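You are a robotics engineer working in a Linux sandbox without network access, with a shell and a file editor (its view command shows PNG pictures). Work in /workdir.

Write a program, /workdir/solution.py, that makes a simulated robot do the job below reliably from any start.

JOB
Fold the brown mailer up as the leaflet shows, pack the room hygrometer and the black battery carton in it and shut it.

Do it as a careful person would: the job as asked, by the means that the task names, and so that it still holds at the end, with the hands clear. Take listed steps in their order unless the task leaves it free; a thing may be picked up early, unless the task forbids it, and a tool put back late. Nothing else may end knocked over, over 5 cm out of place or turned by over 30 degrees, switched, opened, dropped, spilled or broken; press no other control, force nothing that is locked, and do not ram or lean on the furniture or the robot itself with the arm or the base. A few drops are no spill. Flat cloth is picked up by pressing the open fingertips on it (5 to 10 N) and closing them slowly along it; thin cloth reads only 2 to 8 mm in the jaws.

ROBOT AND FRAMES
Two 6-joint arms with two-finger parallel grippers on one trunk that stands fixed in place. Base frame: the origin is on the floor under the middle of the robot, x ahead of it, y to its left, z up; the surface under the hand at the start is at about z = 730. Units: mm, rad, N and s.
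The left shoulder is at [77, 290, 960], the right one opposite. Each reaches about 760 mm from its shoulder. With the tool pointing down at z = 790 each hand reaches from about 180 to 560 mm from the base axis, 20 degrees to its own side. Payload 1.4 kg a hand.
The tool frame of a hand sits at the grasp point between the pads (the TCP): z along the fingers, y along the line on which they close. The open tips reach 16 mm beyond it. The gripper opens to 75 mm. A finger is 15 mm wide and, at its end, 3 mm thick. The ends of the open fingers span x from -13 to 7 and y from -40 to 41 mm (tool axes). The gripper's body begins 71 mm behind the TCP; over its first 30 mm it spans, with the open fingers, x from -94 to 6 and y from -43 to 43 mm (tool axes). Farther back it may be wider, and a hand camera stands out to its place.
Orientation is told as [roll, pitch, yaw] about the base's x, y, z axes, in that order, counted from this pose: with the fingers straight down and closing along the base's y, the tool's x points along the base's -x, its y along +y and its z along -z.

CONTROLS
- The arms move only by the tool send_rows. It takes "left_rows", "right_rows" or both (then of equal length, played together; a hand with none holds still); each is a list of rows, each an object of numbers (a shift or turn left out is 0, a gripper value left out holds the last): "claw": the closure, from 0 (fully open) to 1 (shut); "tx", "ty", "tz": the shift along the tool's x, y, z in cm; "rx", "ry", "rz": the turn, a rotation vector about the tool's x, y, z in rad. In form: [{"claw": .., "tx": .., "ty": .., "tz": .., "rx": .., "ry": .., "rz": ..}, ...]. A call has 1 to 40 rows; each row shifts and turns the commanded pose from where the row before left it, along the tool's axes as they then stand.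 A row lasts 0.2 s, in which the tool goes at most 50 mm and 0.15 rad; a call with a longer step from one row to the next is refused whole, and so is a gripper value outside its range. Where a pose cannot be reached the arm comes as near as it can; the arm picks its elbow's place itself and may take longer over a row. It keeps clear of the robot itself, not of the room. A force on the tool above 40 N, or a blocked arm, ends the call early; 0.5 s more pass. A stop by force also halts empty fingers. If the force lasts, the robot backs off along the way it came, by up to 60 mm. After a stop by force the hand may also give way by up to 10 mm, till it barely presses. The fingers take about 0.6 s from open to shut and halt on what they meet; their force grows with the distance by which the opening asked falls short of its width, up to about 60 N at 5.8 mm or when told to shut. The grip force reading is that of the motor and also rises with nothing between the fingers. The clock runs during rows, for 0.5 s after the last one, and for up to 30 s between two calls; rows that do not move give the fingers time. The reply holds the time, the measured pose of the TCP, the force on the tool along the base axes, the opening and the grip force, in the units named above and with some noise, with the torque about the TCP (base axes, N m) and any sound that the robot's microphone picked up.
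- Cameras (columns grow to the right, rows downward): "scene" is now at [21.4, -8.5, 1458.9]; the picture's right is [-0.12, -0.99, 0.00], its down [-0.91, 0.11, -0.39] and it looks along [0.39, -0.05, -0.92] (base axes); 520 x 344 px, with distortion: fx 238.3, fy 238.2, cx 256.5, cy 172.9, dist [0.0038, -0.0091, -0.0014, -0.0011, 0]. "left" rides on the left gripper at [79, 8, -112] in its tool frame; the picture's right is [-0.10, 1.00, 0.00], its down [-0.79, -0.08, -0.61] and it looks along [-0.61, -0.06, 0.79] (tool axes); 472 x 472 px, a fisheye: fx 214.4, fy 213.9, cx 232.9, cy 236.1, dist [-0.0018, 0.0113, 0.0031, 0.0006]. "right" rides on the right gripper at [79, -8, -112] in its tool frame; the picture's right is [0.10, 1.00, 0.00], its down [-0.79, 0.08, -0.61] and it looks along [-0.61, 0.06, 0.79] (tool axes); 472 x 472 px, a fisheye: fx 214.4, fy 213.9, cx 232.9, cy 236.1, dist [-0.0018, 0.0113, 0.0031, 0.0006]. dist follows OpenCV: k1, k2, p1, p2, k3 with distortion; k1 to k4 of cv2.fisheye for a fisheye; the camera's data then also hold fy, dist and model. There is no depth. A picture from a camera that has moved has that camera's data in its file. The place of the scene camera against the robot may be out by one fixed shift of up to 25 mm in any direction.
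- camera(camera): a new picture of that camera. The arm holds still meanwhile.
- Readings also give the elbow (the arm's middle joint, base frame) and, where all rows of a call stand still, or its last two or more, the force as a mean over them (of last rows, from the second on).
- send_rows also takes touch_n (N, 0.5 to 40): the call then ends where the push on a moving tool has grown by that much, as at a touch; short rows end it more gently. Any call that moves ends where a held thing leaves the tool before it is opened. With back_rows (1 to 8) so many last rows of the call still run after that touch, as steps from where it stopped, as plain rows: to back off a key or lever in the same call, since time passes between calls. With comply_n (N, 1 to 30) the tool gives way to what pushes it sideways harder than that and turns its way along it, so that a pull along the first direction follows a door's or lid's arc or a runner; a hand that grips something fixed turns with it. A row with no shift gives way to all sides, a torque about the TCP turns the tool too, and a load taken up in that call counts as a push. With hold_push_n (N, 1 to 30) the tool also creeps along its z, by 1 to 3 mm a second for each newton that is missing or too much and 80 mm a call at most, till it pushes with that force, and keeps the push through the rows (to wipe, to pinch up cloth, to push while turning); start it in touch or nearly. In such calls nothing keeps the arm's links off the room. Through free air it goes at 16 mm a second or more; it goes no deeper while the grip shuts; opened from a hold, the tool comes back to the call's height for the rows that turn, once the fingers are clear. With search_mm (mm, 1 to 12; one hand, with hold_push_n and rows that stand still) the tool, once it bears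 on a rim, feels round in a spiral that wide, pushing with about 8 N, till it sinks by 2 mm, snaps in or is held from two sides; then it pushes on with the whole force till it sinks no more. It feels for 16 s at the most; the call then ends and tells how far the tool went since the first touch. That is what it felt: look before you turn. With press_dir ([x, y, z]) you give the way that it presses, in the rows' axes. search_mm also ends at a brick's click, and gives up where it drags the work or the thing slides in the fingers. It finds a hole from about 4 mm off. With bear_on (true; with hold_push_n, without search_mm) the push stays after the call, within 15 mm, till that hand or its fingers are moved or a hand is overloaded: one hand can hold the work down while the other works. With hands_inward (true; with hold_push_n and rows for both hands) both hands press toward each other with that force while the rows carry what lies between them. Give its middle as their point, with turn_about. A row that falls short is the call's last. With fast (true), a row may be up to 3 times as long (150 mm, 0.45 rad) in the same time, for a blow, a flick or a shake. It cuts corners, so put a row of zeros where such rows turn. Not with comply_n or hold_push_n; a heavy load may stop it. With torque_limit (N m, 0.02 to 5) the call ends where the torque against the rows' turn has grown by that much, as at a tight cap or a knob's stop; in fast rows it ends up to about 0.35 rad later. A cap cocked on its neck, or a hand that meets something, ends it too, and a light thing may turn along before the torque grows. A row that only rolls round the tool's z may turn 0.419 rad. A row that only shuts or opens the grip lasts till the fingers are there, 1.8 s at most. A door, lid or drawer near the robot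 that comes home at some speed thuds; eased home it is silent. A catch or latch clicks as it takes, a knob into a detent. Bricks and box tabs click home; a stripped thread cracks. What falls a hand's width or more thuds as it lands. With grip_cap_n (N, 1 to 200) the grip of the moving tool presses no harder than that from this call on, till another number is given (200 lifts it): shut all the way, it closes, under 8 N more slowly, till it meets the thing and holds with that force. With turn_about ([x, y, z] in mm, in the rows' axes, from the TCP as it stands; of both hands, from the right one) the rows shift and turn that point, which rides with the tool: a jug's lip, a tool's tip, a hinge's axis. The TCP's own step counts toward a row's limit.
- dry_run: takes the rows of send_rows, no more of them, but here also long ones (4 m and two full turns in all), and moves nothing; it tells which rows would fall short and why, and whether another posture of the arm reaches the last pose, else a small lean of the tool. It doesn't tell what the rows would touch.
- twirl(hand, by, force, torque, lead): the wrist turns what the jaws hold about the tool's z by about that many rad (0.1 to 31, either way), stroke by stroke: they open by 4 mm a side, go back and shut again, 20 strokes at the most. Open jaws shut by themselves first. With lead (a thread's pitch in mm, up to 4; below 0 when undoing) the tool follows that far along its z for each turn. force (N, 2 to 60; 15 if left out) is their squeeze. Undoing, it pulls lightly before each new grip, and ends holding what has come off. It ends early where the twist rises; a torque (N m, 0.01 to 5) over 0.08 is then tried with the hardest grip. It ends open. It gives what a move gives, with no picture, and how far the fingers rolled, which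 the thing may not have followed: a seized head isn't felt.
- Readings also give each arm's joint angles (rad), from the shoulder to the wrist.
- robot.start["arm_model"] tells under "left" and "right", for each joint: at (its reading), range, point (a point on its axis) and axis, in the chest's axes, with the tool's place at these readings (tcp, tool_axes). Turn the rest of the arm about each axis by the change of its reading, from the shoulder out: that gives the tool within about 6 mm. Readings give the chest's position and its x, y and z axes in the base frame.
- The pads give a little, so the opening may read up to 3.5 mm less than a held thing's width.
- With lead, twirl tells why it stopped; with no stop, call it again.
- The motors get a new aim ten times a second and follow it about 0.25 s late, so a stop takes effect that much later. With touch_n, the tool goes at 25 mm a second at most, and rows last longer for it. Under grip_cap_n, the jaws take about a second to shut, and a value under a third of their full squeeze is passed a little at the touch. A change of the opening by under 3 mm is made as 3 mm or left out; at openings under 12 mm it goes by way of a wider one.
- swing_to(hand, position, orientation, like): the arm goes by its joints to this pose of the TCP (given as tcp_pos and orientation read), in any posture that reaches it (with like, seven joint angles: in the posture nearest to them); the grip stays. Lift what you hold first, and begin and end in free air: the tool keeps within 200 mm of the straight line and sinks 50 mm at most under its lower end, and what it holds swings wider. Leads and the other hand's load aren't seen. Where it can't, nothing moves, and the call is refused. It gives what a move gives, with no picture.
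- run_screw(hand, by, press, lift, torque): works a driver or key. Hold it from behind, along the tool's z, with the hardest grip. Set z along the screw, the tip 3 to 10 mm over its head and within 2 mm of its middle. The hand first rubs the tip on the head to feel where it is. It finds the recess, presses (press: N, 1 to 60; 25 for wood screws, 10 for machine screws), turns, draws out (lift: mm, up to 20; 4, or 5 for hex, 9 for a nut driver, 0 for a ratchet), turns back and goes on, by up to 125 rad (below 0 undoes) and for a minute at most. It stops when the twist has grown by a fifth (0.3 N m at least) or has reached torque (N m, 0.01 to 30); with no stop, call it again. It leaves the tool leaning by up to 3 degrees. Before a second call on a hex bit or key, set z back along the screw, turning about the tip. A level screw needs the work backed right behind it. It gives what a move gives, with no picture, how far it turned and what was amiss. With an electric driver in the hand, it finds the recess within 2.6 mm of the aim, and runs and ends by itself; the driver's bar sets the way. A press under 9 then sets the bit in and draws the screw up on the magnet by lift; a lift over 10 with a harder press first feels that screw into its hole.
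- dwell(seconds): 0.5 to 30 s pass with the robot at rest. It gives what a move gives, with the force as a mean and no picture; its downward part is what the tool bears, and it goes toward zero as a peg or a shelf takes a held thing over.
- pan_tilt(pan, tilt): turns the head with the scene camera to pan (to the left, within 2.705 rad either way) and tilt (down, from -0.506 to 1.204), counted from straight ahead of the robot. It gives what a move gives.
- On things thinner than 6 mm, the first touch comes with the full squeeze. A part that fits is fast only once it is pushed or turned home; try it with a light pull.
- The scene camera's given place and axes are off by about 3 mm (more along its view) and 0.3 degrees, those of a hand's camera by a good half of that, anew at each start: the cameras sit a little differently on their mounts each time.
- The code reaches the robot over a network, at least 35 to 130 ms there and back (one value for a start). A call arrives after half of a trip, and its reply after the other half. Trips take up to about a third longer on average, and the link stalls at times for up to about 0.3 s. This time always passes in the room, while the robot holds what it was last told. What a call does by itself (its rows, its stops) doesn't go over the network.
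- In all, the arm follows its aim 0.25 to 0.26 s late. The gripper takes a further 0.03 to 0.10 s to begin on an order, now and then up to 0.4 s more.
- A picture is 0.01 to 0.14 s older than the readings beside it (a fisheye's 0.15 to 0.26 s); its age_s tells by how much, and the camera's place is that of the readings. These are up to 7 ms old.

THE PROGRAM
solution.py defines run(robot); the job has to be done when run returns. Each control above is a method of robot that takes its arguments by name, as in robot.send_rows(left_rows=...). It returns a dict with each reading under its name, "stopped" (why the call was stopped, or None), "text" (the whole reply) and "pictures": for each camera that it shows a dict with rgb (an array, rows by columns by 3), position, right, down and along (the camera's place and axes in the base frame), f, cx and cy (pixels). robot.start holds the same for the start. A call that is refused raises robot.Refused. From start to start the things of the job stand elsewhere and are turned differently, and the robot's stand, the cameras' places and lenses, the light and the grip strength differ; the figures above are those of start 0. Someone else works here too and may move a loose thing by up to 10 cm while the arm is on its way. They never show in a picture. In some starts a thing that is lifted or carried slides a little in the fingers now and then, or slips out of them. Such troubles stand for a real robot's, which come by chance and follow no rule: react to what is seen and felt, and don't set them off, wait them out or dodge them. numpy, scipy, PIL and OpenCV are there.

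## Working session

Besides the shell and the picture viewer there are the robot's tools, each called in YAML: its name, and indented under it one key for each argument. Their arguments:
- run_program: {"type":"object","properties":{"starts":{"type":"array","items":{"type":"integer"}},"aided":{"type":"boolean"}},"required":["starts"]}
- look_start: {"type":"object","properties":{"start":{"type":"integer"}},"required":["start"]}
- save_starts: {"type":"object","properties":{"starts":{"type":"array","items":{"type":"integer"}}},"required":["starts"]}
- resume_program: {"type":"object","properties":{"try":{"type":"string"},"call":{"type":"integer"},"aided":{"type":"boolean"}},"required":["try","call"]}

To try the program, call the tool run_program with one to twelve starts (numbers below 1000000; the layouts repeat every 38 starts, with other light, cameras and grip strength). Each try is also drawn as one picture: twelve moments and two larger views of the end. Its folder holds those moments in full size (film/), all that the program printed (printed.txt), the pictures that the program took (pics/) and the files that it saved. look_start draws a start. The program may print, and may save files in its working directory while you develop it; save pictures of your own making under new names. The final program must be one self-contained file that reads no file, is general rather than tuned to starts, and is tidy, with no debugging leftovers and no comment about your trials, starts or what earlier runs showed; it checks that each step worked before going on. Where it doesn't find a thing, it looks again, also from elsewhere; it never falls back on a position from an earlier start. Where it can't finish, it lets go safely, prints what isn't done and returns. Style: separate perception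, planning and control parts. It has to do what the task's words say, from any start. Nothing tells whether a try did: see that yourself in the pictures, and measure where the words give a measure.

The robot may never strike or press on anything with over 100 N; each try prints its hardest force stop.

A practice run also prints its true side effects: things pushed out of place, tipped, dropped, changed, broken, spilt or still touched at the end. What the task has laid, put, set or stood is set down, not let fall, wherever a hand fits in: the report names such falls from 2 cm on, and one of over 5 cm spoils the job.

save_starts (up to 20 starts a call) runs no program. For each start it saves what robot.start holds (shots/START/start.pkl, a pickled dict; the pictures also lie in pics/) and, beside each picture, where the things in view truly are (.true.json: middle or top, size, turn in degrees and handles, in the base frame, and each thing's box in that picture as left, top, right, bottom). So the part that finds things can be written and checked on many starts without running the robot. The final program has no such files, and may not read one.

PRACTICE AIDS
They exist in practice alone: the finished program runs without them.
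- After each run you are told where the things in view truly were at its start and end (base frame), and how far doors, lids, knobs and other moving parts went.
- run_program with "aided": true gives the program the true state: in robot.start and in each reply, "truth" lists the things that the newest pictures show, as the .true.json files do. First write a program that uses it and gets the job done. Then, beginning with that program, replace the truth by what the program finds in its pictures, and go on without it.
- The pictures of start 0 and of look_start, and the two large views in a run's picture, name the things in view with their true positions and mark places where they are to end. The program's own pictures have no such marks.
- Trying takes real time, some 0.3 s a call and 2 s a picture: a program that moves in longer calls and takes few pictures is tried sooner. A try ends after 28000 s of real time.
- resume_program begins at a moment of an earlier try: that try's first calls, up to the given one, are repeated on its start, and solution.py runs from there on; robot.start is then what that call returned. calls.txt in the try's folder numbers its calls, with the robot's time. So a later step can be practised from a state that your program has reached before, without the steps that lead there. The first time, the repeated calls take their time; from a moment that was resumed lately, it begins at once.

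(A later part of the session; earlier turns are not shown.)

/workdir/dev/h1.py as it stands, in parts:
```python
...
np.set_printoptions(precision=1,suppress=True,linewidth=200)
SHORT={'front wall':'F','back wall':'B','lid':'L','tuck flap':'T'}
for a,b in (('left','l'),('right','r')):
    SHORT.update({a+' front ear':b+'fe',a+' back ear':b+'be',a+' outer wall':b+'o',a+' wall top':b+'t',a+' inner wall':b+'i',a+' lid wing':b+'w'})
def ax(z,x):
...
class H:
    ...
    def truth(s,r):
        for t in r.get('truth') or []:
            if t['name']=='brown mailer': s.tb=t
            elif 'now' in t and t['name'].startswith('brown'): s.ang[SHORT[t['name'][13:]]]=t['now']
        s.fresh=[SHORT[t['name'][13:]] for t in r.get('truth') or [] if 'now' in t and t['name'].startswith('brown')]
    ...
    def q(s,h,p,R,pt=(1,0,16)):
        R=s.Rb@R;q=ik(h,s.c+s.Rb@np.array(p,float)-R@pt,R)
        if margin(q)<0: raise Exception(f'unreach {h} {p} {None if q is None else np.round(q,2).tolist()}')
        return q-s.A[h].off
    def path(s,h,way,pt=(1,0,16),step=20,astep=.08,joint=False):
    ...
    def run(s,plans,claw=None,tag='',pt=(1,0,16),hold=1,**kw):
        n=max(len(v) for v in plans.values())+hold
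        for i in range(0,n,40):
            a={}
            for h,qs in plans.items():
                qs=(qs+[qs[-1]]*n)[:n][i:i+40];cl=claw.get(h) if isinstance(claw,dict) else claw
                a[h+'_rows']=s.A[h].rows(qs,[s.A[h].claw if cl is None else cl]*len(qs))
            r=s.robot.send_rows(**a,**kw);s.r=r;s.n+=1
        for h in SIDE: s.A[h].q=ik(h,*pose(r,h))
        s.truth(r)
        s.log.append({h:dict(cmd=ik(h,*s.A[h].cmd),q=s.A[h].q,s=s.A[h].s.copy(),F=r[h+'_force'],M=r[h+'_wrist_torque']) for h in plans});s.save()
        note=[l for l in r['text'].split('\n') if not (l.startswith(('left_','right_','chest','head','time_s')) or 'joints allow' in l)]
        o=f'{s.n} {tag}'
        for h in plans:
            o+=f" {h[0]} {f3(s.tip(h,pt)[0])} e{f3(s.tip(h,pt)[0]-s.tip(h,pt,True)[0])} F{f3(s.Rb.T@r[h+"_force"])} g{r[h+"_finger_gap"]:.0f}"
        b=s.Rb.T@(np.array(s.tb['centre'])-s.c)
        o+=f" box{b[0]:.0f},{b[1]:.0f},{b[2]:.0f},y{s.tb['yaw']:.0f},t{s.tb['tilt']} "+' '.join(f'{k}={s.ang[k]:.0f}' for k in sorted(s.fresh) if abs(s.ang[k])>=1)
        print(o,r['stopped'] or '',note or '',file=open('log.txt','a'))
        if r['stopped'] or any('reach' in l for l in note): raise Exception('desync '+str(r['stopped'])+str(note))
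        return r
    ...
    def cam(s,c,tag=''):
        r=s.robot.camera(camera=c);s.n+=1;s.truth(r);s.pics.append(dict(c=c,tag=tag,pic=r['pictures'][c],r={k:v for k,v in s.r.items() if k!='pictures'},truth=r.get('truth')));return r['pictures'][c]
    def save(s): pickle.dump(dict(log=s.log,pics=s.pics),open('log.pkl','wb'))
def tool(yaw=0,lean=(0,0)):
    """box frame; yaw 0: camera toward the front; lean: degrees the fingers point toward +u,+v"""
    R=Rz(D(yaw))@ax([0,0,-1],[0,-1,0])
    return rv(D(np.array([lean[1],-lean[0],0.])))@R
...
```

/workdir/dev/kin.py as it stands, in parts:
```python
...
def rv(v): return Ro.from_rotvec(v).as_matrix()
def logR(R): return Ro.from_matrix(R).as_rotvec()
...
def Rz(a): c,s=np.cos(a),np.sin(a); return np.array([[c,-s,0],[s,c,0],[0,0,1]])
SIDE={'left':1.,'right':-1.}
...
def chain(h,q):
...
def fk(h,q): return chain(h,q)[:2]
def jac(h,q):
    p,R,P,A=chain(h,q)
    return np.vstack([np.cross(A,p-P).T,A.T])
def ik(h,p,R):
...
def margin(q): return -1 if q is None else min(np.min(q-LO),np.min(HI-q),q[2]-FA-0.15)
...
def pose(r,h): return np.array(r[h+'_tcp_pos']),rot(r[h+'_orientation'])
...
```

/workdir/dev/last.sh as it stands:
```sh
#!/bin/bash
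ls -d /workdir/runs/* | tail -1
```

```bash
cd /workdir; cat $(sh dev/last.sh)/log.txt; cat > dev/fitk.py <<'E'
import sys,pickle;sys.path.insert(0,'/workdir/dev')
from kin import *
np.set_printoptions(precision=3,suppress=True,linewidth=160)
L=pickle.load(open(sys.argv[1]+'/log.pkl','rb'))['log']
for h in SIDE:
    X=[];T=[]
    for l in L:
        if h in l:
            d=l[h];J=jac(h,d['q']);J[:3]/=1000
            T.append(J.T@np.r_[d['F'],d['M']]);X.append(d['q']-d['cmd'])
    X=np.array(X);T=np.array(T)
    for j in range(6):
        k=np.polyfit(X[:,j],T[:,j],1);print(h,j,k,np.std(np.polyval(k,X[:,j])-T[:,j]),np.ptp(X[:,j]))
E
python3 dev/fitk.py $(sh dev/last.sh)
```

```text
1  r 92,-1,58 e2,-1,-2 F0,-0,2 g0 l -200,-105,100 e0,-0,0 F0,3,0 g0 box0,0,1,y-87,t0   
2  r 91,-2,38 e1,-2,-2 F0,-1,1 g0 box0,0,1,y-87,t0   
3  r 92,-3,8 e2,-3,-2 F-1,0,2 g0 box0,0,1,y-87,t0   
4  r 91,-1,4 e1,-1,9 F1,-0,7 g0 box0,0,1,y-87,t0   
5  r 90,-2,2 e0,-2,17 F3,-2,12 g0 box0,0,1,y-87,t0   
6  r 90,-2,1 e0,-2,31 F4,-2,20 g0 box0,0,1,y-87,t0   
7  r 95,1,3 e-10,1,33 F-0,1,15 g0 box0,0,1,y-87,t0   
8  r 89,-2,1 e14,-2,31 F5,-3,16 g0 box0,0,1,y-87,t0   
9  r 93,0,1 e3,-15,31 F3,-4,16 g0 box0,0,1,y-87,t0   
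10  r 90,-1,4 e-0,14,34 F2,4,16 g0 box0,0,2,y-87,t0   
11  r 92,-1,2 e2,-1,32 F2,-5,16 g0 box0,0,1,y-87,t0   
12  r 91,-0,5 e1,-0,15 F1,-0,5 g0 box0,0,1,y-87,t0   
13  r 91,1,40 e1,1,0 F0,1,-2 g0 box0,0,2,y-87,t0   
14  r 91,-2,1 e1,-2,26 F4,-2,15 g0 box0,0,1,y-87,t0   
15  r 89,-2,4 e-1,-2,29 F1,2,15 g0 box0,0,1,y-87,t0   
16  r 91,1,59 e1,1,-1 F0,0,-1 g0 box0,0,2,y-87,t0   
17  l -199,0,39 e1,0,-1 F-0,-3,1 g0 box0,0,2,y-87,t0   
18  l -201,-4,6 e-1,-4,-4 F-0,-0,1 g0 box0,0,2,y-87,t0   
19  l -200,-3,0 e-0,-3,5 F0,-0,9 g0 box0,0,2,y-87,t0   
20  l -200,-3,0 e-0,-3,15 F0,-3,17 g0 box0,0,2,y-87,t0   
21  l -200,-3,-0 e-0,-3,30 F1,-4,29 g0 box0,0,2,y-87,t0   
22  l -198,-4,-0 e-13,-4,30 F-2,-1,23 g0 box0,0,2,y-87,t0   
23  l -201,-2,0 e14,-2,30 F5,-2,21 g0 box0,0,2,y-87,t0   
24  l -200,-2,1 e0,-17,31 F0,-6,26 g0 box0,0,2,y-87,t0   
25  l -200,-3,-1 e0,12,29 F2,0,22 g0 box0,0,2,y-87,t0   
26  l -200,-3,0 e-0,-3,30 F2,-5,26 g0 box0,0,2,y-87,t0   
27  l -200,-2,1 e0,-2,11 F1,0,4 g0 box0,0,2,y-87,t0   
28  l -198,-0,41 e2,-0,1 F0,-1,-2 g0 box0,0,2,y-87,t0   
29  l -203,-9,1 e-3,-9,26 F1,-4,24 g0 box0,0,2,y-87,t0   
30  l -204,-9,-1 e-4,-9,24 F2,-1,18 g0 box0,0,2,y-87,t0   
31  l -199,-1,61 e1,-1,1 F0,-1,-1 g0 box0,0,2,y-87,t0   
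left 0 [53.094  0.074] 0.26417989913872797 0.0319833341326789
left 1 [65.516 -0.587] 0.7758027627201257 0.11916011443308894
left 2 [62.925 -0.146] 0.3686538460352399 0.05401227868704117
left 3 [13.136 -0.085] 0.47755479053360805 0.17018403952464434
left 4 [12.332 -0.097] 0.13613112516026699 0.0940261751395659
left 5 [5.499 0.041] 0.06854384498062269 0.05159068632245187
right 0 [42.96  -0.129] 0.3424497156686964 0.029184013645090934
right 1 [58.017 -0.631] 1.136614630744487 0.11625898321027561
right 2 [70.076 -0.13 ] 0.5548903709176087 0.05859674125494263
right 3 [12.032 -0.142] 0.5209707746621857 0.15317036944492846
right 4 [ 8.426 -0.088] 0.176131845533011 0.04681514131119746
right 5 [5.382 0.013] 0.037928606735445444 0.03908646739372784
```

```bash
cd /workdir; cat > dev/fitk.py <<'E'
import sys,pickle;sys.path.insert(0,'/workdir/dev')
from kin import *
np.set_printoptions(precision=3,suppress=True,linewidth=160)
L=pickle.load(open(sys.argv[1]+'/log.pkl','rb'))['log']
for h in ['left']:
    for l in L:
        if h in l:
            d=l[h];J=jac(h,d['q']);J[:3]/=1000
            p,R=fk(h,d['q']);r=R@[0,0,.016]
            print(((d['q']-d['cmd'])*1000).round(),(J.T@np.r_[d['F'],d['M']]).round(2),(J.T@np.r_[d['F'],np.cross(r,d['F'])]).round(2),d['M'])
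E
python3 dev/fitk.py $(sh dev/last.sh)
```

```text
[ -9.  12. -10.  10.   4.   8.] [-0.28 -0.35 -1.13 -0.64  0.23 -0.02] [-0.21 -0.46 -1.23 -0.74  0.23 -0.09] [0.04, 0.04, 0.07]
[  4. -16.  13.  11.   4.   5.] [ 0.17  0.22  0.91  0.67 -0.1   0.1 ] [ 0.19  0.22  0.91  0.67 -0.13  0.08] [0.03, 0.03, 0.02]
[  4.  -9. -11.  11.   6.   6.] [-0.09 -0.23  0.02  0.16  0.09 -0.02] [-0.1  -0.26 -0.01  0.13  0.08 -0.01] [0.03, 0.03, -0.01]
[  4. -35. -16.  38.   6.   5.] [ 0.02 -2.53 -1.13  0.39  0.14  0.05] [ 0.06 -2.52 -1.12  0.4   0.12  0.01] [0.01, -0.01, 0.04]
[  4. -63. -21.  73.   7.   5.] [ 0.43 -4.28 -1.01  1.34  0.1   0.09] [ 0.4  -4.13 -0.86  1.48  0.02  0.12] [0.02, -0.11, -0.03]
[   9. -101.  -33.  133.   16.    9.] [ 0.74 -7.19 -2.02  2.07  0.14  0.15] [ 0.71 -7.04 -1.87  2.22  0.07  0.17] [0.01, -0.09, -0.03]
[ -5. -81. -20. 145.  66. -20.] [-0.42 -5.97 -1.8   1.66  0.86 -0.13] [-0.51 -5.78 -1.6   1.86  0.89 -0.05] [-0.04, -0.13, -0.09]
[ 23. -67. -39. 126. -28.  29.] [ 1.62 -5.78 -2.46  0.98 -0.57  0.32] [ 1.67 -5.76 -2.44  1.   -0.79  0.27] [0.11, -0.04, 0.05]
[  8. -89. -11. 162.   1.   4.] [ 0.7  -6.22 -0.93  2.52 -0.02  0.17] [ 0.63 -5.85 -0.56  2.89 -0.03  0.24] [-0.11, -0.23, -0.07]
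[ -3. -65. -38.  92.  34. -12.] [ 0.51 -6.03 -3.01  0.57  0.25 -0.04] [ 0.45 -6.04 -3.02  0.56  0.2   0.02] [0.03, -0.02, -0.06]
[ 17. -92. -17. 125.  31.  18.] [ 1.01 -6.25 -1.36  2.11  0.05  0.19] [ 0.98 -6.03 -1.14  2.33 -0.12  0.22] [0.07, -0.17, -0.03]
[  9.   6. -14.  61.  14.  14.] [ 0.21 -1.14 -0.63  0.11 -0.01  0.03] [ 0.21 -1.17 -0.66  0.07 -0.06  0.02] [0.04, 0.02, 0.01]
[ 6. 18. 12. -7.  6. 11.] [ 0.16  0.54  0.37 -0.04 -0.11  0.05] [ 0.18  0.59  0.42  0.01 -0.15  0.03] [0.01, -0.05, 0.02]
[ 14. -88. -21. 136.  24. -21.] [ 0.64 -5.86 -1.31  2.09 -0.02 -0.02] [ 0.51 -5.71 -1.16  2.24 -0.1   0.1 ] [0.03, -0.09, -0.13]
[  2. -48. -22. 124.  25.  31.] [ 0.46 -4.82 -2.05  0.76  0.21  0.14] [ 0.52 -4.69 -1.92  0.89  0.2   0.08] [-0.05, -0.1, 0.06]
[  5.  16.  15.  -8.   6. -11.] [ 0.19  0.48  0.51  0.11 -0.09  0.04] [ 0.19  0.53  0.57  0.16 -0.15  0.04] [0.03, -0.05, 0.0]
```

```bash
cd /workdir; head -5 $(sh dev/last.sh)/calls.txt | cut -c1-200; ls $(sh dev/last.sh) $(sh dev/last.sh)/film; cat dev/cam.py dev/mont.py; cat > dev/h2.py <<'E'
import numpy as np,pickle,os,glob
from kin import *
np.set_printoptions(precision=1,suppress=True,linewidth=200)
SHORT={'front wall':'F','back wall':'B','lid':'L','tuck flap':'T'}
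for a,b in (('left','l'),('right','r')):
    SHORT.update({a+' front ear':b+'fe',a+' back ear':b+'be',a+' outer wall':b+'o',a+' wall top':b+'t',a+' inner wall':b+'i',a+' lid wing':b+'w'})
def ax(z,x):
    z=np.array(z,float);z/=np.linalg.norm(z);x=np.array(x,float);x=x-z*(x@z);x/=np.linalg.norm(x)
    return np.c_[x,np.cross(z,x),z]
D=np.radians
V=lambda *a:np.array(a,float)
PLAY=V(.004,.020,.015,.012,.011,.009);STIFF=V(78,75,75,15,13,10)
TIP=V(1,0,16)
def tool(yaw=0,lean=(0,0)):
    """box frame; yaw 0: camera toward the front; lean: degrees the fingers point toward +u,+v"""
    R=Rz(D(yaw))@ax([0,0,-1],[0,-1,0])
    return rv(D(np.array([lean[1],-lean[0],0.])))@R
def f3(v): return ','.join(f'{x:.0f}' for x in v)
def say(*a): print(*a,file=open('log.txt','a'))
class K:
    """keyframe: point pt of the tool at p (box frame), axes R, pushing with F, jaws gap"""
    def __init__(s,p=None,R=None,F=None,gap=None,pt=None,n=None,step=20,joint=False):
        s.p=p;s.R=R;s.F=F;s.gap=gap;s.pt=pt;s.n=n;s.step=step;s.joint=joint
class Arm:
    def __init__(s,h,r):
        s.h=h;s.cmd=pose(r,h);s.q=ik(h,*s.cmd);s.des=s.q.copy();s.tot=s.q.copy();s.s=np.zeros(6);s.gap=75;s.F=np.zeros(3);s.pt=TIP
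    def aim(s,q,F,pt):
        p,R,P,A=chain(s.h,q);tot=q+np.cross(A,p+R@pt-P)@F/1000/STIFF
        s.s=np.clip(s.s+(tot-s.tot)/.002,-1,1);s.tot=tot;s.des=q;s.F=F;s.pt=pt
        return fk(s.h,tot+s.s*PLAY)
    def row(s,p1,R1,gap):
        p,R=s.cmd;t=R.T@(p1-p)/10;w=logR(R.T@R1);s.cmd=(p1,R1);s.gap=gap
        return {k:float(v) for k,v in dict(tx=t[0],ty=t[1],tz=t[2],rx=w[0],ry=w[1],rz=w[2],claw=1-gap/75).items()}
class H:
    def __init__(s,robot,src=None):
        s.robot=robot;s.pics=[]
        if src:
            s.__dict__.update(pickle.load(open(glob.glob(f'/workdir/runs/{src[0]:03d}_*')[0]+f'/state{src[1]}.pkl','rb')));s.r=robot.start;s.truth(s.r);return
        s.r=robot.start;s.A={h:Arm(h,s.r) for h in SIDE};s.ang={};s.things={};s.truth(s.r);s.setbox();s.n=0
    def mark(s,tag=''):
        pickle.dump({k:v for k,v in s.__dict__.items() if k not in('robot','pics','r')},open(f'state{s.n}.pkl','wb'));say('== mark',s.n,tag)
    def truth(s,r):
        s.fresh=[]
        for t in r.get('truth') or []:
            s.things[t['name']]=t
            if t['name']=='brown mailer': s.tb=t
            elif 'now' in t and t['name'].startswith('brown'): s.ang[SHORT[t['name'][13:]]]=t['now'];s.fresh.append(SHORT[t['name'][13:]])
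    def setbox(s): s.c=np.array([*s.tb['centre'][:2],730.]);s.Rb=Rz(D(s.tb['yaw']))
    def tip(s,h,pt=None,des=False):
        A=s.A[h];p,R=fk(h,A.des if des else A.q);return s.Rb.T@(p+R@(A.pt if pt is None else pt)-s.c),s.Rb.T@R
    def q(s,h,p,R,pt):
        R=s.Rb@R;q=ik(h,s.c+s.Rb@p-R@pt,R)
        if margin(q)<0: raise Exception(f'unreach {h} {p} {None if q is None else np.round(q,2).tolist()}')
        return q
    def path(s,h,keys):
        A=s.A[h];q=A.des;F=A.F;gap=A.gap;pt=A.pt;out=[]
        for k in keys:
            pt=pt if k.pt is None else V(*k.pt);p,R=fk(h,q);p,R=s.Rb.T@(p+R@pt-s.c),s.Rb.T@R
            p1=p if k.p is None else V(*k.p);R1=R if k.R is None else k.R;F1=F if k.F is None else s.Rb@V(*k.F);w=logR(R.T@R1);gap=gap if k.gap is None else k.gap
            q1=s.q(h,p1,R1,pt)
            n=k.n or int(np.ceil(max(1e-9,np.linalg.norm(p1-p)/k.step,np.linalg.norm(w)/.09,np.linalg.norm(F1-F)/5,np.abs(q1-q).max()/.09 if k.joint else 0)))
            for t in np.arange(1,n+1)/n: out.append((q+(q1-q)*t if k.joint else s.q(h,p+(p1-p)*t,R@rv(w*t),pt),F+(F1-F)*t,pt,gap))
            q,F=q1,F1
        return out
    def rows(s,plans,hold=1):
        n=max(len(v) for v in plans.values())+hold;rows={h:[] for h in plans}
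        for i in range(n):
            st={h:v[min(i,len(v)-1)] for h,v in plans.items()};aim={h:s.A[h].aim(*st[h][:3]) for h in plans}
            m=int(np.ceil(max(1e-9,*(max(np.linalg.norm(aim[h][0]-s.A[h].cmd[0])/49,np.linalg.norm(logR(s.A[h].cmd[1].T@aim[h][1]))/.147) for h in plans))))
            for h in plans:
                p,R=s.A[h].cmd;w=logR(R.T@aim[h][1])
                rows[h]+=[s.A[h].row(p+(aim[h][0]-p)*t,R@rv(w*t),st[h][3]) for t in np.arange(1,m+1)/m]
        return rows
    def do(s,tag='',hold=1,left=None,right=None,**kw):
        keys={h:(k if isinstance(k,list) else [k]) for h,k in (('left',left),('right',right)) if k}
        rows=s.rows({h:s.path(h,k) for h,k in keys.items()},hold)
        for i in range(0,len(next(iter(rows.values()))),40):
            r=s.robot.send_rows(**{h+'_rows':v[i:i+40] for h,v in rows.items()},**kw);s.n+=1
            s.report(r,keys,tag)
        return r
    def go(s,h,*keys,tag='',hold=1,**kw): return s.do(tag,hold,**{h:list(keys)},**kw)
    def report(s,r,hands,tag):
        s.r=r
        for h in SIDE: s.A[h].q=ik(h,*pose(r,h))
        s.truth(r)
        note=[l for l in r['text'].split('\n') if not (l.startswith(('left_','right_','chest','head','time_s')) or 'joints allow' in l)]
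        o=f'{s.n} {tag}'
        for h in hands:
            (p,R),(p1,R1)=s.tip(h),s.tip(h,des=True)
            o+=f" {h[0]} {f3(p)} e{f3(p-p1)} r{f3(np.degrees(logR(R@R1.T)))} F{f3(s.Rb.T@r[h+'_force'])} g{r[h+'_finger_gap']:.0f}"
        b=s.Rb.T@(np.array(s.tb['centre'])-s.c)
        o+=f" box{b[0]:.0f},{b[1]:.0f},{b[2]:.0f},y{s.tb['yaw']:.0f},t{s.tb['tilt']} "+' '.join(f'{k}={s.ang[k]:.0f}' for k in sorted(s.fresh) if abs(s.ang[k])>=1)
        say(o,r['stopped'] or '',note or '')
        if r['stopped'] or any('reach' in l for l in note): raise Exception('desync '+str(r['stopped'])+str(note))
    def cam(s,c,tag=''):
        r=s.robot.camera(camera=c);s.n+=1;s.truth(r);s.pics.append(dict(c=c,tag=tag,pic=r['pictures'][c],r={k:v for k,v in s.r.items() if k!='pictures'},truth=r.get('truth')))
        pickle.dump(s.pics,open('pics.pkl','wb'));return r['pictures'][c]
E
```

```text
1 3.2 s send_rows
2 4.5 s send_rows
3 6.1 s send_rows
4 7.4 s send_rows
5 8.8 s send_rows
/workdir/runs/015_start24:
calls.txt
film
film.png
log.pkl
log.txt
pics
printed.txt
solution.py

/workdir/runs/015_start24/film:
00_0s.png
01_6s.png
02_12s.png
03_12s.png
04_18s.png
05_23s.png
06_30s.png
07_36s.png
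08_42s.png
09_42s.png
10_48s.png
11_53s.png
import numpy as np,cv2
from kin import *
class Cam:
    def __init__(s,pic):
        s.rgb=pic['rgb'];s.p=np.array(pic['position'],float)
        R=np.c_[pic['right'],pic['down'],pic['along']];u,_,v=np.linalg.svd(R);s.R=u@v
        s.f=np.array([pic['f'],pic['fy']]);s.c=np.array([pic['cx'],pic['cy']]);s.k=np.array(pic['dist']);s.fish=pic['model']=='fisheye'
    def proj(s,P):
        X=(np.asarray(P,float)-s.p)@s.R;k=s.k
        if s.fish:
            r=np.hypot(X[...,0],X[...,1])+1e-9;t=np.arctan2(r,X[...,2]);t2=t*t
            g=t*(1+t2*(k[0]+t2*(k[1]+t2*(k[2]+t2*k[3]))))/r
            return X[...,:2]*g[...,None]*s.f+s.c
        z=np.maximum(X[...,2],1e-3);x=X[...,0]/z;y=X[...,1]/z;r2=np.minimum(x*x+y*y,4);g=1+r2*(k[0]+r2*(k[1]+r2*k[4]))
        return np.stack([x*g+2*k[2]*x*y+k[3]*(r2+2*x*x),y*g+k[2]*(r2+2*y*y)+2*k[3]*x*y],-1)*s.f+s.c
    def ray(s,uv):
        m=(np.asarray(uv,float)-s.c)/s.f;k=s.k
        if s.fish:
            d=np.hypot(m[...,0],m[...,1])+1e-9;t=d.copy()
            for _ in range(8): t2=t*t;t=d/(1+t2*(k[0]+t2*(k[1]+t2*(k[2]+t2*k[3]))))
            X=np.concatenate([m*(np.sin(t)/d)[...,None],np.cos(t)[...,None]],-1)
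        else:
            x,y=m[...,0].copy(),m[...,1].copy()
            for _ in range(8):
                r2=x*x+y*y;g=1+r2*(k[0]+r2*(k[1]+r2*k[4]))
                x,y=(m[...,0]-2*k[2]*x*y-k[3]*(r2+2*x*x))/g,(m[...,1]-k[2]*(r2+2*y*y)-2*k[3]*x*y)/g
            X=np.stack([x,y,np.ones_like(x)],-1);X/=np.linalg.norm(X,axis=-1,keepdims=True)
        return X@s.R.T
    def onplane(s,uv,z):
        d=s.ray(uv);return s.p+d*((z-s.p[2])/d[...,2])[...,None]
    def warp(s,o,a,b,na,nb):
        P=np.asarray(o,float)+np.arange(na)[None,:,None]*np.asarray(a,float)+np.arange(nb)[:,None,None]*np.asarray(b,float)
        uv=s.proj(P).astype(np.float32)
        return cv2.remap(s.rgb,uv[...,0],uv[...,1],cv2.INTER_CUBIC)
import sys,cv2,numpy as np
def mont(files,cols,scale=1.0,out='/workdir/view/m.png',labels=None):
    ims=[]
    for i,f in enumerate(files):
        im=cv2.imread(f) if isinstance(f,str) else f
        im=cv2.resize(im,None,fx=scale,fy=scale,interpolation=cv2.INTER_CUBIC if scale>1 else cv2.INTER_AREA)
        lab=labels[i] if labels else (f[-28:] if isinstance(f,str) else str(i))
        cv2.putText(im,lab,(2,12),0,0.4,(0,255,255),1)
        ims.append(im)
    H=max(i.shape[0] for i in ims);W=max(i.shape[1] for i in ims)
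    rows=(len(ims)+cols-1)//cols
    M=np.zeros((H*rows,W*cols,3),np.uint8)
    for k,im in enumerate(ims):
        M[k//cols*H:k//cols*H+im.shape[0],k%cols*W:k%cols*W+im.shape[1]]=im
    cv2.imwrite(out,M)
if __name__=='__main__':
    mont(sys.argv[3:],int(sys.argv[1]),float(sys.argv[2]))
```

```bash
cd /workdir; cat > solution.py <<'E'
import sys; sys.path.insert(0,'/workdir/dev')
from h2 import *
def stroke(s,h,hinge,out,Ln,R,pt,N,T,angs,tag,gap=0):
    hinge=V(*hinge,0);out=V(*out,0);up=V(0,0,1)
    s.go(h,K(hinge+out*(Ln+8)+up*25,R,(0,0,0),gap,pt,joint=True),tag=tag)
    s.go(h,K(hinge+out*(Ln+8)-up*6,step=10))
    z=s.tip(h)[0][2];hinge=hinge+up*z
    s.go(h,K(hinge+out*(Ln+6),F=-up*1),K(hinge+out*Ln,F=-out*N-up*1,n=3))
    e=(s.tip(h)[0]-hinge)@out-Ln;hinge=hinge+out*e
    s.go(h,*[K(hinge+Ln*(out*np.cos(b)+up*np.sin(b)),F=-N*(out*np.cos(b)+up*np.sin(b))+T*min(1,b/.2)*(up*np.cos(b)-out*np.sin(b)),n=1) for b in D(V(*angs))],tag='lift',hold=0)
    p=s.tip(h,des=True)[0]
    s.go(h,K(F=(0,0,0)),K(hinge+out*(Ln+10)+up*(p[2]+10)),tag='off')
def run(robot):
    s=H(robot)
    A,B='left','right'
    s.do(right=K((60,10,40),tool(30,(-25,0)),gap=0,joint=True),left=K((-60,-135,120),tool(-90,(0,0)),gap=0,joint=True))
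    s.go(B,K((60,10,3)),K(F=(0,0,-22)))
    for N,angs in ((5,(6,12,18,24,30)),(8,(6,12,18,24,30)),(8,(15,30)),(12,(10,20,30))):
        stroke(s,A,(-55,-66.5),(0,-1),63,tool(-90),(1,-3,16),N,3,angs,f'front {N} {angs}')
        if s.ang['F']>5: break
    s.cam('scene')
E
```

```text
(no output)
```

run_program:
  starts: [5]
  aided: true

```text
start 5: the program ran to its end; ended at 39 s after 23 calls; force stops 0; side effects: pk box is still touched; picture: runs/016_start5/film.png
truly, at the start (base frame, mm): brown mailer middle [383.0, 107.0, 731.0], turned -93.0 degrees; room hygrometer middle [391.0, 439.0, 740.0], turned -163.0 degrees; brown mailer inside top [387.0, 107.0, 733.0], turned -93.0 degrees; black battery carton middle [382.0, -193.0, 738.0], turned -78.0 degrees; brown mailer right front ear middle [279.0, -23.0, 731.0], turned to -0.0 degrees (shut 90.0, open 0.0); brown mailer right wall top middle [374.0, -68.0, 731.0], turned to 0.0 degrees (shut 90.0, open 0.0); brown mailer right outer wall middle [375.0, -33.0, 731.0], turned to 0.0 degrees (shut 90.0, open 0.0); brown mailer right inner wall middle [372.0, -102.0, 731.0], turned to 0.0 degrees (shut 90.0, open 0.0); brown mailer front wall middle [285.0, 112.0, 731.0], turned to 0.0 degrees (shut 90.0, open 0.0); brown mailer right back ear middle [472.0, -33.0, 731.0], turned to 0.0 degrees (shut 90.0, open 0.0); brown mailer back wall middle [481.0, 102.0, 731.0], turned to -0.0 degrees (shut 90.0, open 0.0); brown mailer left inner wall middle [394.0, 316.0, 731.0], turned to 0.0 degrees (shut 90.0, open 0.0); brown mailer left front ear middle [294.0, 247.0, 731.0], turned to -0.0 degrees (shut 90.0, open 0.0); brown mailer left wall top middle [392.0, 281.0, 731.0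], turned to 0.0 degrees (shut 90.0, open 0.0); shield roof middle [495.0, 598.0, 738.0], turned -90.0 degrees; brown mailer right lid wing middle [572.0, -24.0, 731.0], turned to 0.0 degrees (shut 90.0, open 0.0)
truly, at the end (base frame, mm): brown mailer middle [391.0, 106.0, 731.0], turned -96.0 degrees; room hygrometer middle [391.0, 439.0, 740.0], turned -163.0 degrees; brown mailer inside top [395.0, 105.0, 733.0], turned -96.0 degrees; black battery carton middle [382.0, -193.0, 738.0], turned -78.0 degrees; brown mailer right outer wall middle [375.0, -33.0, 732.0], turned to 0.0 degrees (shut 90.0, open 0.0); brown mailer front wall middle [294.0, 117.0, 732.0], turned to 0.1 degrees (shut 90.0, open 0.0); brown mailer left front ear middle [309.0, 250.0, 732.0], turned to -0.0 degrees (shut 90.0, open 0.0); brown mailer right wall top middle [372.0, -68.0, 732.0], turned to -0.0 degrees (shut 90.0, open 0.0); brown mailer right back ear middle [472.0, -39.0, 732.0], turned to 0.0 degrees (shut 90.0, open 0.0); brown mailer left outer wall middle [406.0, 245.0, 732.0], turned to 0.1 degrees (shut 90.0, open 0.0); brown mailer back wall middle [488.0, 95.0, 732.0], turned to 0.0 degrees (shut 90.0, open 0.0); brown mailer right front ear middle [280.0, -18.0, 732.0], turned to -0.0 degrees (shut 90.0, open 0.0); brown mailer right inner wall middle [368.0, -102.0, 732.0], turned to -0.0 degrees (shut 90.0, open 0.0); brown mailer left wall top middle [410.0, 280.0, 732.0], turned to 0.0 degrees (shut 90.0, open 0.0); brown mailer left inner wall middle [414.0, 314.0, 732.0], turned to 0.0 degrees (shut 90.0, open 0.0); brown mailer left back ear middle [502.0, 229.0, 732.0], turned to 0.0 degrees (shut 90.0, open 0.0)
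truly, parts that move: brown mailer right front ear turns from 90 (shut) to 0 (open) degrees: -0 at the start, -0 to -0 on the way, -0 at the end; brown mailer right wall top turns from 90 (shut) to 0 (open) degrees: 0 at the start, 0 to 0 on the way, -0 at the end; brown mailer right outer wall turns from 90 (shut) to 0 (open) degrees: 0 at the start, 0 to 0.1 on the way, 0 at the end; brown mailer right inner wall turns from 90 (shut) to 0 (open) degrees: 0 at the start, 0 to 0 on the way, -0 at the end; brown mailer front wall turns from 90 (shut) to 0 (open) degrees: 0 at the start, 0 to 1.8 on the way, 0.1 at the end; brown mailer right back ear turns from 90 (shut) to 0 (open) degrees: 0 at the start, 0 to 0 on the way, 0 at the end; brown mailer back wall turns from 90 (shut) to 0 (open) degrees: -0 at the start, -0 to -0 on the way, 0 at the end; brown mailer left inner wall turns from 90 (shut) to 0 (open) degrees: 0 at the start, 0 to 0 on the way, 0 at the end
```

```bash
cd /workdir; cat $(sh dev/last.sh)/log.txt
```

```text
1  l -58,-138,119 e2,-3,-1 r-0,-1,0 F1,2,0 g0 r 60,10,40 e-0,0,0 r0,-0,-0 F2,-3,1 g0 box0,0,1,y-93,t0   
2  r 66,1,0 e6,-9,-3 r-2,-0,-0 F0,0,26 g0 box0,0,1,y-93,t0   
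3 front 5 (6, 12, 18, 24, 30) l -56,-143,22 e-1,-6,-3 r-2,-0,0 F-0,1,1 g0 box0,0,1,y-93,t0   
4  l -56,-144,-1 e-1,-7,5 r-2,0,0 F1,-1,11 g0 box0,0,1,y-93,t0   
5  l -55,-131,3 e-0,-2,4 r-1,-0,0 F-1,-9,-0 g0 box-0,1,1,y-94,t0 F=1  
6 lift l -40,-85,39 e15,38,9 r7,-2,-0 F1,0,-3 g0 box-0,2,1,y-94,t0   
7 off l -58,-144,39 e-3,-3,-0 r-1,0,0 F1,2,-1 g0 box-0,2,1,y-94,t0   
8 front 8 (6, 12, 18, 24, 30) l -60,-144,22 e-5,-7,-3 r-1,1,0 F-1,-1,1 g0 box-0,2,1,y-94,t0   
9  l -59,-143,-1 e-4,-5,5 r-1,1,0 F1,-2,12 g0 box-0,2,1,y-94,t0   
10  l -57,-126,4 e-2,3,5 r1,0,0 F-2,-9,-2 g0 box1,4,1,y-95,t0 F=2  
11 lift l -36,-68,43 e19,50,13 r10,-3,-1 F0,0,-2 g0 box1,6,1,y-96,t0   
12 off l -57,-138,39 e-2,-2,0 r-0,0,0 F1,2,-2 g0 box1,6,1,y-96,t0   
13 front 8 (15, 30) l -58,-142,23 e-3,-4,-2 r-1,1,0 F-1,1,2 g0 box1,6,1,y-96,t0   
14  l -59,-143,-1 e-4,-5,5 r-1,1,0 F-0,-0,12 g0 box1,6,1,y-96,t0   
15  l -35,-82,12 e20,48,13 r9,-3,-1 F1,1,-1 g0 box1,8,1,y-96,t0   
16 lift l -38,-14,46 e17,59,16 r12,-3,-0 F1,-1,-1 g0 box1,8,1,y-96,t0   
17 off l -57,-93,40 e-2,-2,1 r-0,0,0 F2,2,-2 g0 box1,8,1,y-96,t0   
18 front 12 (10, 20, 30) l -57,-140,25 e-2,-2,-0 r-0,0,0 F1,3,-1 g0 box1,8,1,y-96,t0   
19  l -59,-144,-1 e-4,-6,5 r-1,1,0 F0,-2,11 g0 box1,8,1,y-96,t0   
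20  l -24,-51,23 e31,78,24 r15,-4,-1 F0,0,-1 g0 box1,8,1,y-96,t0   
21 lift l -37,32,52 e18,75,21 r15,-3,-1 F1,-0,-2 g0 box1,8,1,y-96,t0   
22 off l -57,-64,39 e-2,-3,-0 r-1,0,0 F2,2,-1 g0 box1,8,1,y-96,t0   
```

```bash
cd /workdir; cat > solution.py <<'E'
import sys; sys.path.insert(0,'/workdir/dev')
from h2 import *
def stroke(s,h,hinge,out,Ln,R,pt,N,T,angs,tag,gap=0,dn=5):
    s.setbox()
    hinge=V(*hinge,0);out=V(*out,0);up=V(0,0,1)
    s.go(h,K(hinge+out*(Ln+5)+up*25,R,(0,0,0),gap,pt,joint=True),tag=tag)
    s.go(h,K(hinge+out*(Ln+5)-up*3,step=10))
    z=s.tip(h)[0][2];hinge=hinge+up*z
    s.go(h,K(hinge+out*(Ln+5),F=-up*dn),K(hinge+out*Ln,F=-out*N-up*dn,n=4))
    e=(s.tip(h)[0]-hinge)@out-Ln;hinge=hinge+out*e
    for aa in angs:
        s.go(h,*[K(hinge+Ln*(out*np.cos(b)+up*np.sin(b)),F=-N*(out*np.cos(b)+up*np.sin(b))+T*min(1,b/.2)*(up*np.cos(b)-out*np.sin(b)),n=1) for b in D(V(*aa))],tag='lift',hold=0)
        if s.ang['F']<aa[-1]/3-2: break
    p=s.tip(h,des=True)[0]
    s.go(h,K(F=(0,0,0)),K(hinge+out*(Ln+10)+up*(p[2]+10)),tag='off')
def run(robot):
    s=H(robot)
    A,B='left','right'
    s.do(right=K((60,10,40),tool(30,(-25,0)),gap=0,joint=True),left=K((-60,-135,120),tool(-90,(0,0)),gap=0,joint=True))
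    s.go(B,K((60,10,3)),K(F=(0,0,-22)))
    for N,angs in ((7,[(1,),(4,),(8,),(12,),(18,24,30)]),(7,[(6,12,18,24,30)]),(10,[(10,20,30)])):
        stroke(s,A,(-55,-66.5),(0,-1),63,tool(-90),(1,-3,16),N,2,angs,f'front {N} {angs}')
        if s.ang['F']>5: break
    s.cam('scene')
E
```

```text
(no output)
```

run_program:
  starts: [5]
  aided: true

```text
start 5: the program ran to its end; ended at 33 s after 22 calls; force stops 0; side effects: pk box is still touched; picture: runs/017_start5/film.png
truly, at the start (base frame, mm): brown mailer middle [383.0, 107.0, 731.0], turned -93.0 degrees; room hygrometer middle [391.0, 439.0, 740.0], turned -163.0 degrees; brown mailer inside top [387.0, 107.0, 733.0], turned -93.0 degrees; black battery carton middle [382.0, -193.0, 738.0], turned -78.0 degrees; brown mailer right front ear middle [279.0, -23.0, 731.0], turned to -0.0 degrees (shut 90.0, open 0.0); brown mailer right wall top middle [374.0, -68.0, 731.0], turned to 0.0 degrees (shut 90.0, open 0.0); brown mailer right outer wall middle [375.0, -33.0, 731.0], turned to 0.0 degrees (shut 90.0, open 0.0); brown mailer right inner wall middle [372.0, -102.0, 731.0], turned to 0.0 degrees (shut 90.0, open 0.0); brown mailer front wall middle [285.0, 112.0, 731.0], turned to 0.0 degrees (shut 90.0, open 0.0); brown mailer right back ear middle [472.0, -33.0, 731.0], turned to 0.0 degrees (shut 90.0, open 0.0); brown mailer back wall middle [481.0, 102.0, 731.0], turned to -0.0 degrees (shut 90.0, open 0.0); brown mailer left inner wall middle [394.0, 316.0, 731.0], turned to 0.0 degrees (shut 90.0, open 0.0); brown mailer left front ear middle [294.0, 247.0, 731.0], turned to -0.0 degrees (shut 90.0, open 0.0); brown mailer left wall top middle [392.0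, 281.0, 731.0], turned to 0.0 degrees (shut 90.0, open 0.0); shield roof middle [495.0, 598.0, 738.0], turned -90.0 degrees; brown mailer right lid wing middle [572.0, -24.0, 731.0], turned to 0.0 degrees (shut 90.0, open 0.0)
truly, at the end (base frame, mm): brown mailer middle [393.0, 105.0, 731.0], turned -97.0 degrees; room hygrometer middle [391.0, 439.0, 740.0], turned -163.0 degrees; brown mailer inside top [397.0, 105.0, 733.0], turned -97.0 degrees; black battery carton middle [382.0, -193.0, 738.0], turned -78.0 degrees; brown mailer right outer wall middle [375.0, -34.0, 732.0], turned to 0.0 degrees (shut 90.0, open 0.0); brown mailer front wall middle [296.0, 117.0, 732.0], turned to 0.7 degrees (shut 90.0, open 0.0); brown mailer left front ear middle [313.0, 251.0, 732.0], turned to 0.0 degrees (shut 90.0, open 0.0); brown mailer right wall top middle [371.0, -68.0, 732.0], turned to -0.0 degrees (shut 90.0, open 0.0); brown mailer right back ear middle [472.0, -41.0, 732.0], turned to 0.0 degrees (shut 90.0, open 0.0); brown mailer back wall middle [490.0, 93.0, 732.0], turned to 0.0 degrees (shut 90.0, open 0.0); brown mailer right front ear middle [280.0, -17.0, 732.0], turned to 0.0 degrees (shut 90.0, open 0.0); brown mailer right inner wall middle [367.0, -102.0, 732.0], turned to -0.0 degrees (shut 90.0, open 0.0); brown mailer left outer wall middle [410.0, 244.0, 732.0], turned to 0.0 degrees (shut 90.0, open 0.0); brown mailer left wall top middle [414.0, 279.0, 732.0], turned to 0.0 degrees (shut 90.0, open 0.0); brown mailer right lid wing middle [572.0, -39.0, 732.0], turned to 0.0 degrees (shut 90.0, open 0.0); brown mailer lid middle [586.0, 81.0, 732.0], turned to -0.0 degrees (shut 90.0, open 0.0)
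truly, parts that move: brown mailer right front ear turns from 90 (shut) to 0 (open) degrees: -0 at the start, -0 to -0 on the way, 0 at the end; brown mailer right wall top turns from 90 (shut) to 0 (open) degrees: 0 at the start, 0 to 0 on the way, -0 at the end; brown mailer right outer wall turns from 90 (shut) to 0 (open) degrees: 0 at the start, 0 to 0 on the way, 0 at the end; brown mailer right inner wall turns from 90 (shut) to 0 (open) degrees: 0 at the start, 0 to 0 on the way, -0 at the end; brown mailer front wall turns from 90 (shut) to 0 (open) degrees: 0 at the start, 0 to 10.2 on the way, 0.7 at the end; brown mailer right back ear turns from 90 (shut) to 0 (open) degrees: 0 at the start, 0 to 0 on the way, 0 at the end; brown mailer back wall turns from 90 (shut) to 0 (open) degrees: -0 at the start, -0 to -0 on the way, 0 at the end; brown mailer left inner wall turns from 90 (shut) to 0 (open) degrees: 0 at the start, 0 to 0 on the way, 0 at the end
```

```bash
cd /workdir; cat $(sh dev/last.sh)/log.txt
```

```text
1  l -58,-138,119 e2,-3,-1 r-0,-1,0 F1,2,0 g0 r 60,10,40 e-0,0,0 r0,-0,-0 F2,-3,1 g0 box0,0,1,y-93,t0   
2  r 66,1,0 e6,-9,-3 r-2,-0,-0 F0,0,26 g0 box0,0,1,y-93,t0   
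3 front 7 [(1,), (4,), (8,), (12,), (18, 24, 30)] l -55,-140,22 e-0,-6,-3 r-1,-0,0 F-0,1,1 g0 box0,0,1,y-93,t0   
4  l -57,-143,-1 e-2,-8,2 r-2,0,0 F1,-1,9 g0 box0,0,1,y-93,t0   
5  l -58,-131,2 e-3,-2,3 r-0,0,0 F-2,-10,0 g0 box-0,1,1,y-94,t0 F=1  
6 lift l -57,-131,3 e-2,0,3 r-1,1,0 F-2,-6,-3 g0 box-0,1,1,y-94,t0 F=2  
7 lift l -58,-131,4 e-3,0,1 r-1,1,0 F-1,-4,-4 g0 box-0,1,1,y-94,t0 F=3  
8 lift l -58,-130,9 e-3,0,1 r-1,1,0 F-1,-6,-4 g0 box-0,2,1,y-94,t0 F=7  
9 lift l -58,-129,13 e-3,1,0 r-1,1,0 F-1,-6,-6 g0 box-0,2,1,y-94,t0 F=10  
10 lift l -37,-82,38 e18,41,8 r8,-3,-1 F1,-0,-2 g0 box-0,2,1,y-94,t0   
11 off l -56,-143,41 e-1,-2,1 r-0,-0,0 F1,2,-2 g0 box-0,2,1,y-94,t0   
12 front 7 [(6, 12, 18, 24, 30)] l -55,-135,24 e0,-0,-1 r-0,0,0 F-1,-2,1 g0 box0,0,1,y-94,t0   
13  l -60,-142,-1 e-5,-8,2 r-1,1,0 F1,-2,10 g0 box0,0,1,y-94,t0   
14  l -59,-132,2 e-4,-2,3 r-0,1,0 F-2,-9,0 g0 box1,1,1,y-94,t0 F=1  
15 lift l -38,-82,39 e17,41,8 r8,-3,-1 F0,-0,-2 g0 box1,1,1,y-95,t0   
16 off l -56,-144,40 e-1,-2,1 r-0,0,0 F1,3,-2 g0 box1,1,1,y-95,t0   
17 front 10 [(10, 20, 30)] l -55,-136,25 e0,-1,-0 r-0,0,1 F-0,-2,0 g0 box0,0,1,y-95,t0   
18  l -59,-142,-1 e-4,-8,2 r-1,1,0 F1,-2,11 g0 box0,0,1,y-95,t0   
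19  l -61,-126,3 e-6,4,4 r1,1,-0 F-3,-10,-1 g0 box-0,5,1,y-96,t0 F=2  
20 lift l -30,-56,46 e25,61,16 r12,-4,-1 F1,-0,-1 g0 box0,7,1,y-97,t0   
21 off l -57,-139,40 e-2,-3,0 r-1,0,0 F1,3,-1 g0 box0,7,1,y-97,t0   
```

```bash
cd /workdir; cat > solution.py <<'E'
import sys; sys.path.insert(0,'/workdir/dev')
from h2 import *
def stroke(s,h,hinge,out,Ln,lean,turn,pt,N,T,angs,tag,gap=75,dn=5):
    s.setbox()
    hinge=V(*hinge,0);out=V(*out,0);up=V(0,0,1)
    s.go(h,K(hinge+out*(Ln+5)+up*25,tool(-90,(0,lean)),(0,0,0),gap,pt,joint=True),tag=tag)
    s.go(h,K(hinge+out*(Ln+5)-up*3,step=10))
    z=s.tip(h)[0][2];hinge=hinge+up*z
    s.go(h,K(hinge+out*(Ln+5),F=-up*dn),K(hinge+out*Ln,F=-out*N-up*dn,n=4))
    e=(s.tip(h)[0]-hinge)@out-Ln;hinge=hinge+out*e
    for aa in angs:
        s.go(h,*[K(hinge+Ln*(out*np.cos(b)+up*np.sin(b)),tool(-90,(0,lean-turn*np.degrees(b))),F=-N*(out*np.cos(b)+up*np.sin(b))+T*min(1,b/.2)*(up*np.cos(b)-out*np.sin(b)),n=1) for b in D(V(*aa))],tag='lift',hold=0)
        if s.ang['F']<aa[-1]/2-2: break
    p=s.tip(h,des=True)[0]
    s.go(h,K(F=(0,0,0)),K(hinge+out*(Ln+10)+up*(p[2]+10)),tag='off')
def run(robot):
    s=H(robot)
    A,B='left','right'
    s.do(right=K((70,10,40),tool(30,(-25,0)),gap=0,joint=True),left=K((-60,-135,120),tool(-90,(0,0)),gap=0,joint=True))
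    s.go(B,K((70,10,3)),K(F=(0,0,-25)))
    for N,lean,turn in ((6,8,0),(6,8,.6),(6,16,.6)):
        stroke(s,A,(-55,-66.5),(0,-1),63,lean,turn,(1,-37.5,16),N,2,[(4,),(8,),(12,),(16,),(20,),(25,),(30,),(40,)],f'front {N} {lean} {turn}')
        if s.ang['F']>5: break
    s.cam('scene')
E
```

```text
(no output)
```

run_program:
  starts: [5]
  aided: true

```text
start 5: the program ran to its end; ended at 32 s after 22 calls; force stops 0; side effects: pk box is still touched; picture: runs/018_start5/film.png
truly, at the start (base frame, mm): brown mailer middle [383.0, 107.0, 731.0], turned -93.0 degrees; room hygrometer middle [391.0, 439.0, 740.0], turned -163.0 degrees; brown mailer inside top [387.0, 107.0, 733.0], turned -93.0 degrees; black battery carton middle [382.0, -193.0, 738.0], turned -78.0 degrees; brown mailer right front ear middle [279.0, -23.0, 731.0], turned to -0.0 degrees (shut 90.0, open 0.0); brown mailer right wall top middle [374.0, -68.0, 731.0], turned to 0.0 degrees (shut 90.0, open 0.0); brown mailer right outer wall middle [375.0, -33.0, 731.0], turned to 0.0 degrees (shut 90.0, open 0.0); brown mailer right inner wall middle [372.0, -102.0, 731.0], turned to 0.0 degrees (shut 90.0, open 0.0); brown mailer front wall middle [285.0, 112.0, 731.0], turned to 0.0 degrees (shut 90.0, open 0.0); brown mailer right back ear middle [472.0, -33.0, 731.0], turned to 0.0 degrees (shut 90.0, open 0.0); brown mailer back wall middle [481.0, 102.0, 731.0], turned to -0.0 degrees (shut 90.0, open 0.0); brown mailer left inner wall middle [394.0, 316.0, 731.0], turned to 0.0 degrees (shut 90.0, open 0.0); brown mailer left front ear middle [294.0, 247.0, 731.0], turned to -0.0 degrees (shut 90.0, open 0.0); brown mailer left wall top middle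 [392.0, 281.0, 731.0], turned to 0.0 degrees (shut 90.0, open 0.0); shield roof middle [495.0, 598.0, 738.0], turned -90.0 degrees; brown mailer right lid wing middle [572.0, -24.0, 731.0], turned to 0.0 degrees (shut 90.0, open 0.0)
truly, at the end (base frame, mm): brown mailer middle [387.0, 107.0, 731.0], turned -95.0 degrees; room hygrometer middle [391.0, 439.0, 740.0], turned -163.0 degrees; brown mailer inside top [391.0, 106.0, 733.0], turned -95.0 degrees; black battery carton middle [382.0, -193.0, 738.0], turned -78.0 degrees; brown mailer right outer wall middle [375.0, -33.0, 732.0], turned to 0.0 degrees (shut 90.0, open 0.0); brown mailer left front ear middle [303.0, 250.0, 732.0], turned to 0.0 degrees (shut 90.0, open 0.0); brown mailer front wall middle [290.0, 116.0, 731.0], turned to 0.0 degrees (shut 90.0, open 0.0); brown mailer right wall top middle [372.0, -67.0, 732.0], turned to -0.0 degrees (shut 90.0, open 0.0); brown mailer right back ear middle [472.0, -36.0, 732.0], turned to 0.0 degrees (shut 90.0, open 0.0); brown mailer right front ear middle [279.0, -19.0, 732.0], turned to 0.0 degrees (shut 90.0, open 0.0); brown mailer back wall middle [485.0, 98.0, 732.0], turned to 0.0 degrees (shut 90.0, open 0.0); brown mailer right inner wall middle [369.0, -102.0, 732.0], turned to -0.0 degrees (shut 90.0, open 0.0); brown mailer left outer wall middle [400.0, 246.0, 732.0], turned to 0.0 degrees (shut 90.0, open 0.0); brown mailer left wall top middle [403.0, 281.0, 732.0], turned to 0.0 degrees (shut 90.0, open 0.0); brown mailer left inner wall middle [406.0, 315.0, 732.0], turned to 0.0 degrees (shut 90.0, open 0.0); brown mailer right lid wing middle [572.0, -31.0, 732.0], turned to 0.0 degrees (shut 90.0, open 0.0)
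truly, parts that move: brown mailer right front ear turns from 90 (shut) to 0 (open) degrees: -0 at the start, -0 to -0 on the way, 0 at the end; brown mailer right wall top turns from 90 (shut) to 0 (open) degrees: 0 at the start, 0 to 0 on the way, -0 at the end; brown mailer right outer wall turns from 90 (shut) to 0 (open) degrees: 0 at the start, 0 to 0 on the way, 0 at the end; brown mailer right inner wall turns from 90 (shut) to 0 (open) degrees: 0 at the start, 0 to 0 on the way, -0 at the end; brown mailer front wall turns from 90 (shut) to 0 (open) degrees: 0 at the start, 0 to 7.3 on the way, 0 at the end; brown mailer right back ear turns from 90 (shut) to 0 (open) degrees: 0 at the start, 0 to 0 on the way, 0 at the end; brown mailer back wall turns from 90 (shut) to 0 (open) degrees: -0 at the start, -0 to -0 on the way, 0 at the end; brown mailer left inner wall turns from 90 (shut) to 0 (open) degrees: 0 at the start, 0 to 0 on the way, 0 at the end
```

```bash
cd /workdir; cat $(sh dev/last.sh)/log.txt
```

```text
1  l -58,-137,120 e2,-2,-0 r-0,-1,0 F1,3,0 g0 r 71,10,39 e1,0,-1 r-0,-0,-0 F2,-3,1 g0 box0,0,1,y-93,t0   
2  r 78,-0,-4 e8,-10,-7 r-3,-1,0 F0,2,28 g0 box0,0,1,y-93,t0   
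3 front 6 8 0 l -58,-139,22 e-3,-4,-3 r-1,1,0 F1,1,1 g75 box0,0,1,y-93,t0   
4  l -59,-141,-0 e-4,-6,3 r-1,1,-0 F2,-1,11 g75 box0,0,1,y-93,t0   
5  l -55,-127,1 e-0,3,2 r1,0,0 F-0,-7,-1 g75 box0,0,1,y-93,t0   
6 lift l -57,-125,6 e-2,1,1 r-0,1,0 F-0,-6,-4 g75 box-0,1,1,y-94,t0 F=4  
7 lift l -57,-125,9 e-2,1,1 r-0,1,-0 F-0,-5,-4 g75 box-0,1,1,y-94,t0 F=7  
8 lift l -50,-104,19 e5,22,6 r4,-0,-0 F-0,-0,-3 g75 box-0,2,1,y-94,t0   
9 off l -58,-137,24 e-3,0,1 r0,1,0 F0,1,-1 g75 box-0,2,1,y-94,t0   
10 front 6 8 0.6 l -54,-133,27 e1,2,2 r0,-0,0 F0,0,-2 g75 box0,0,1,y-94,t0   
11  l -60,-143,-1 e-5,-8,2 r-2,1,0 F1,-0,10 g75 box0,0,1,y-94,t0   
12  l -55,-127,1 e-0,2,2 r0,0,0 F-1,-7,-1 g75 box0,0,1,y-94,t0   
13 lift l -57,-124,9 e-2,3,5 r1,0,0 F-2,-6,-2 g75 box-0,2,1,y-95,t0 F=7  
14 lift l -38,-85,18 e17,42,10 r7,-3,-0 F-1,-1,2 g75 box-0,2,1,y-95,t0   
15 off l -56,-138,18 e-1,-1,1 r-0,0,0 F1,3,-1 g75 box-0,2,1,y-95,t0   
16 front 6 16 0.6 l -56,-137,25 e-1,-3,0 r-1,-0,0 F1,2,-1 g75 box0,0,1,y-95,t0   
17  l -62,-143,1 e-7,-8,4 r-2,1,0 F1,-2,12 g75 box0,0,1,y-95,t0   
18  l -55,-127,4 e0,3,3 r1,-0,0 F-1,-8,-0 g75 box0,0,1,y-95,t0   
19 lift l -34,-84,20 e21,42,14 r8,-3,0 F1,-0,-1 g75 box0,0,1,y-95,t0   
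20 lift l -38,-81,23 e17,45,14 r9,-3,-0 F0,-2,1 g75 box0,0,1,y-95,t0   
21 off l -58,-137,21 e-3,-0,1 r0,1,0 F0,2,-1 g75 box0,0,1,y-95,t0   
```

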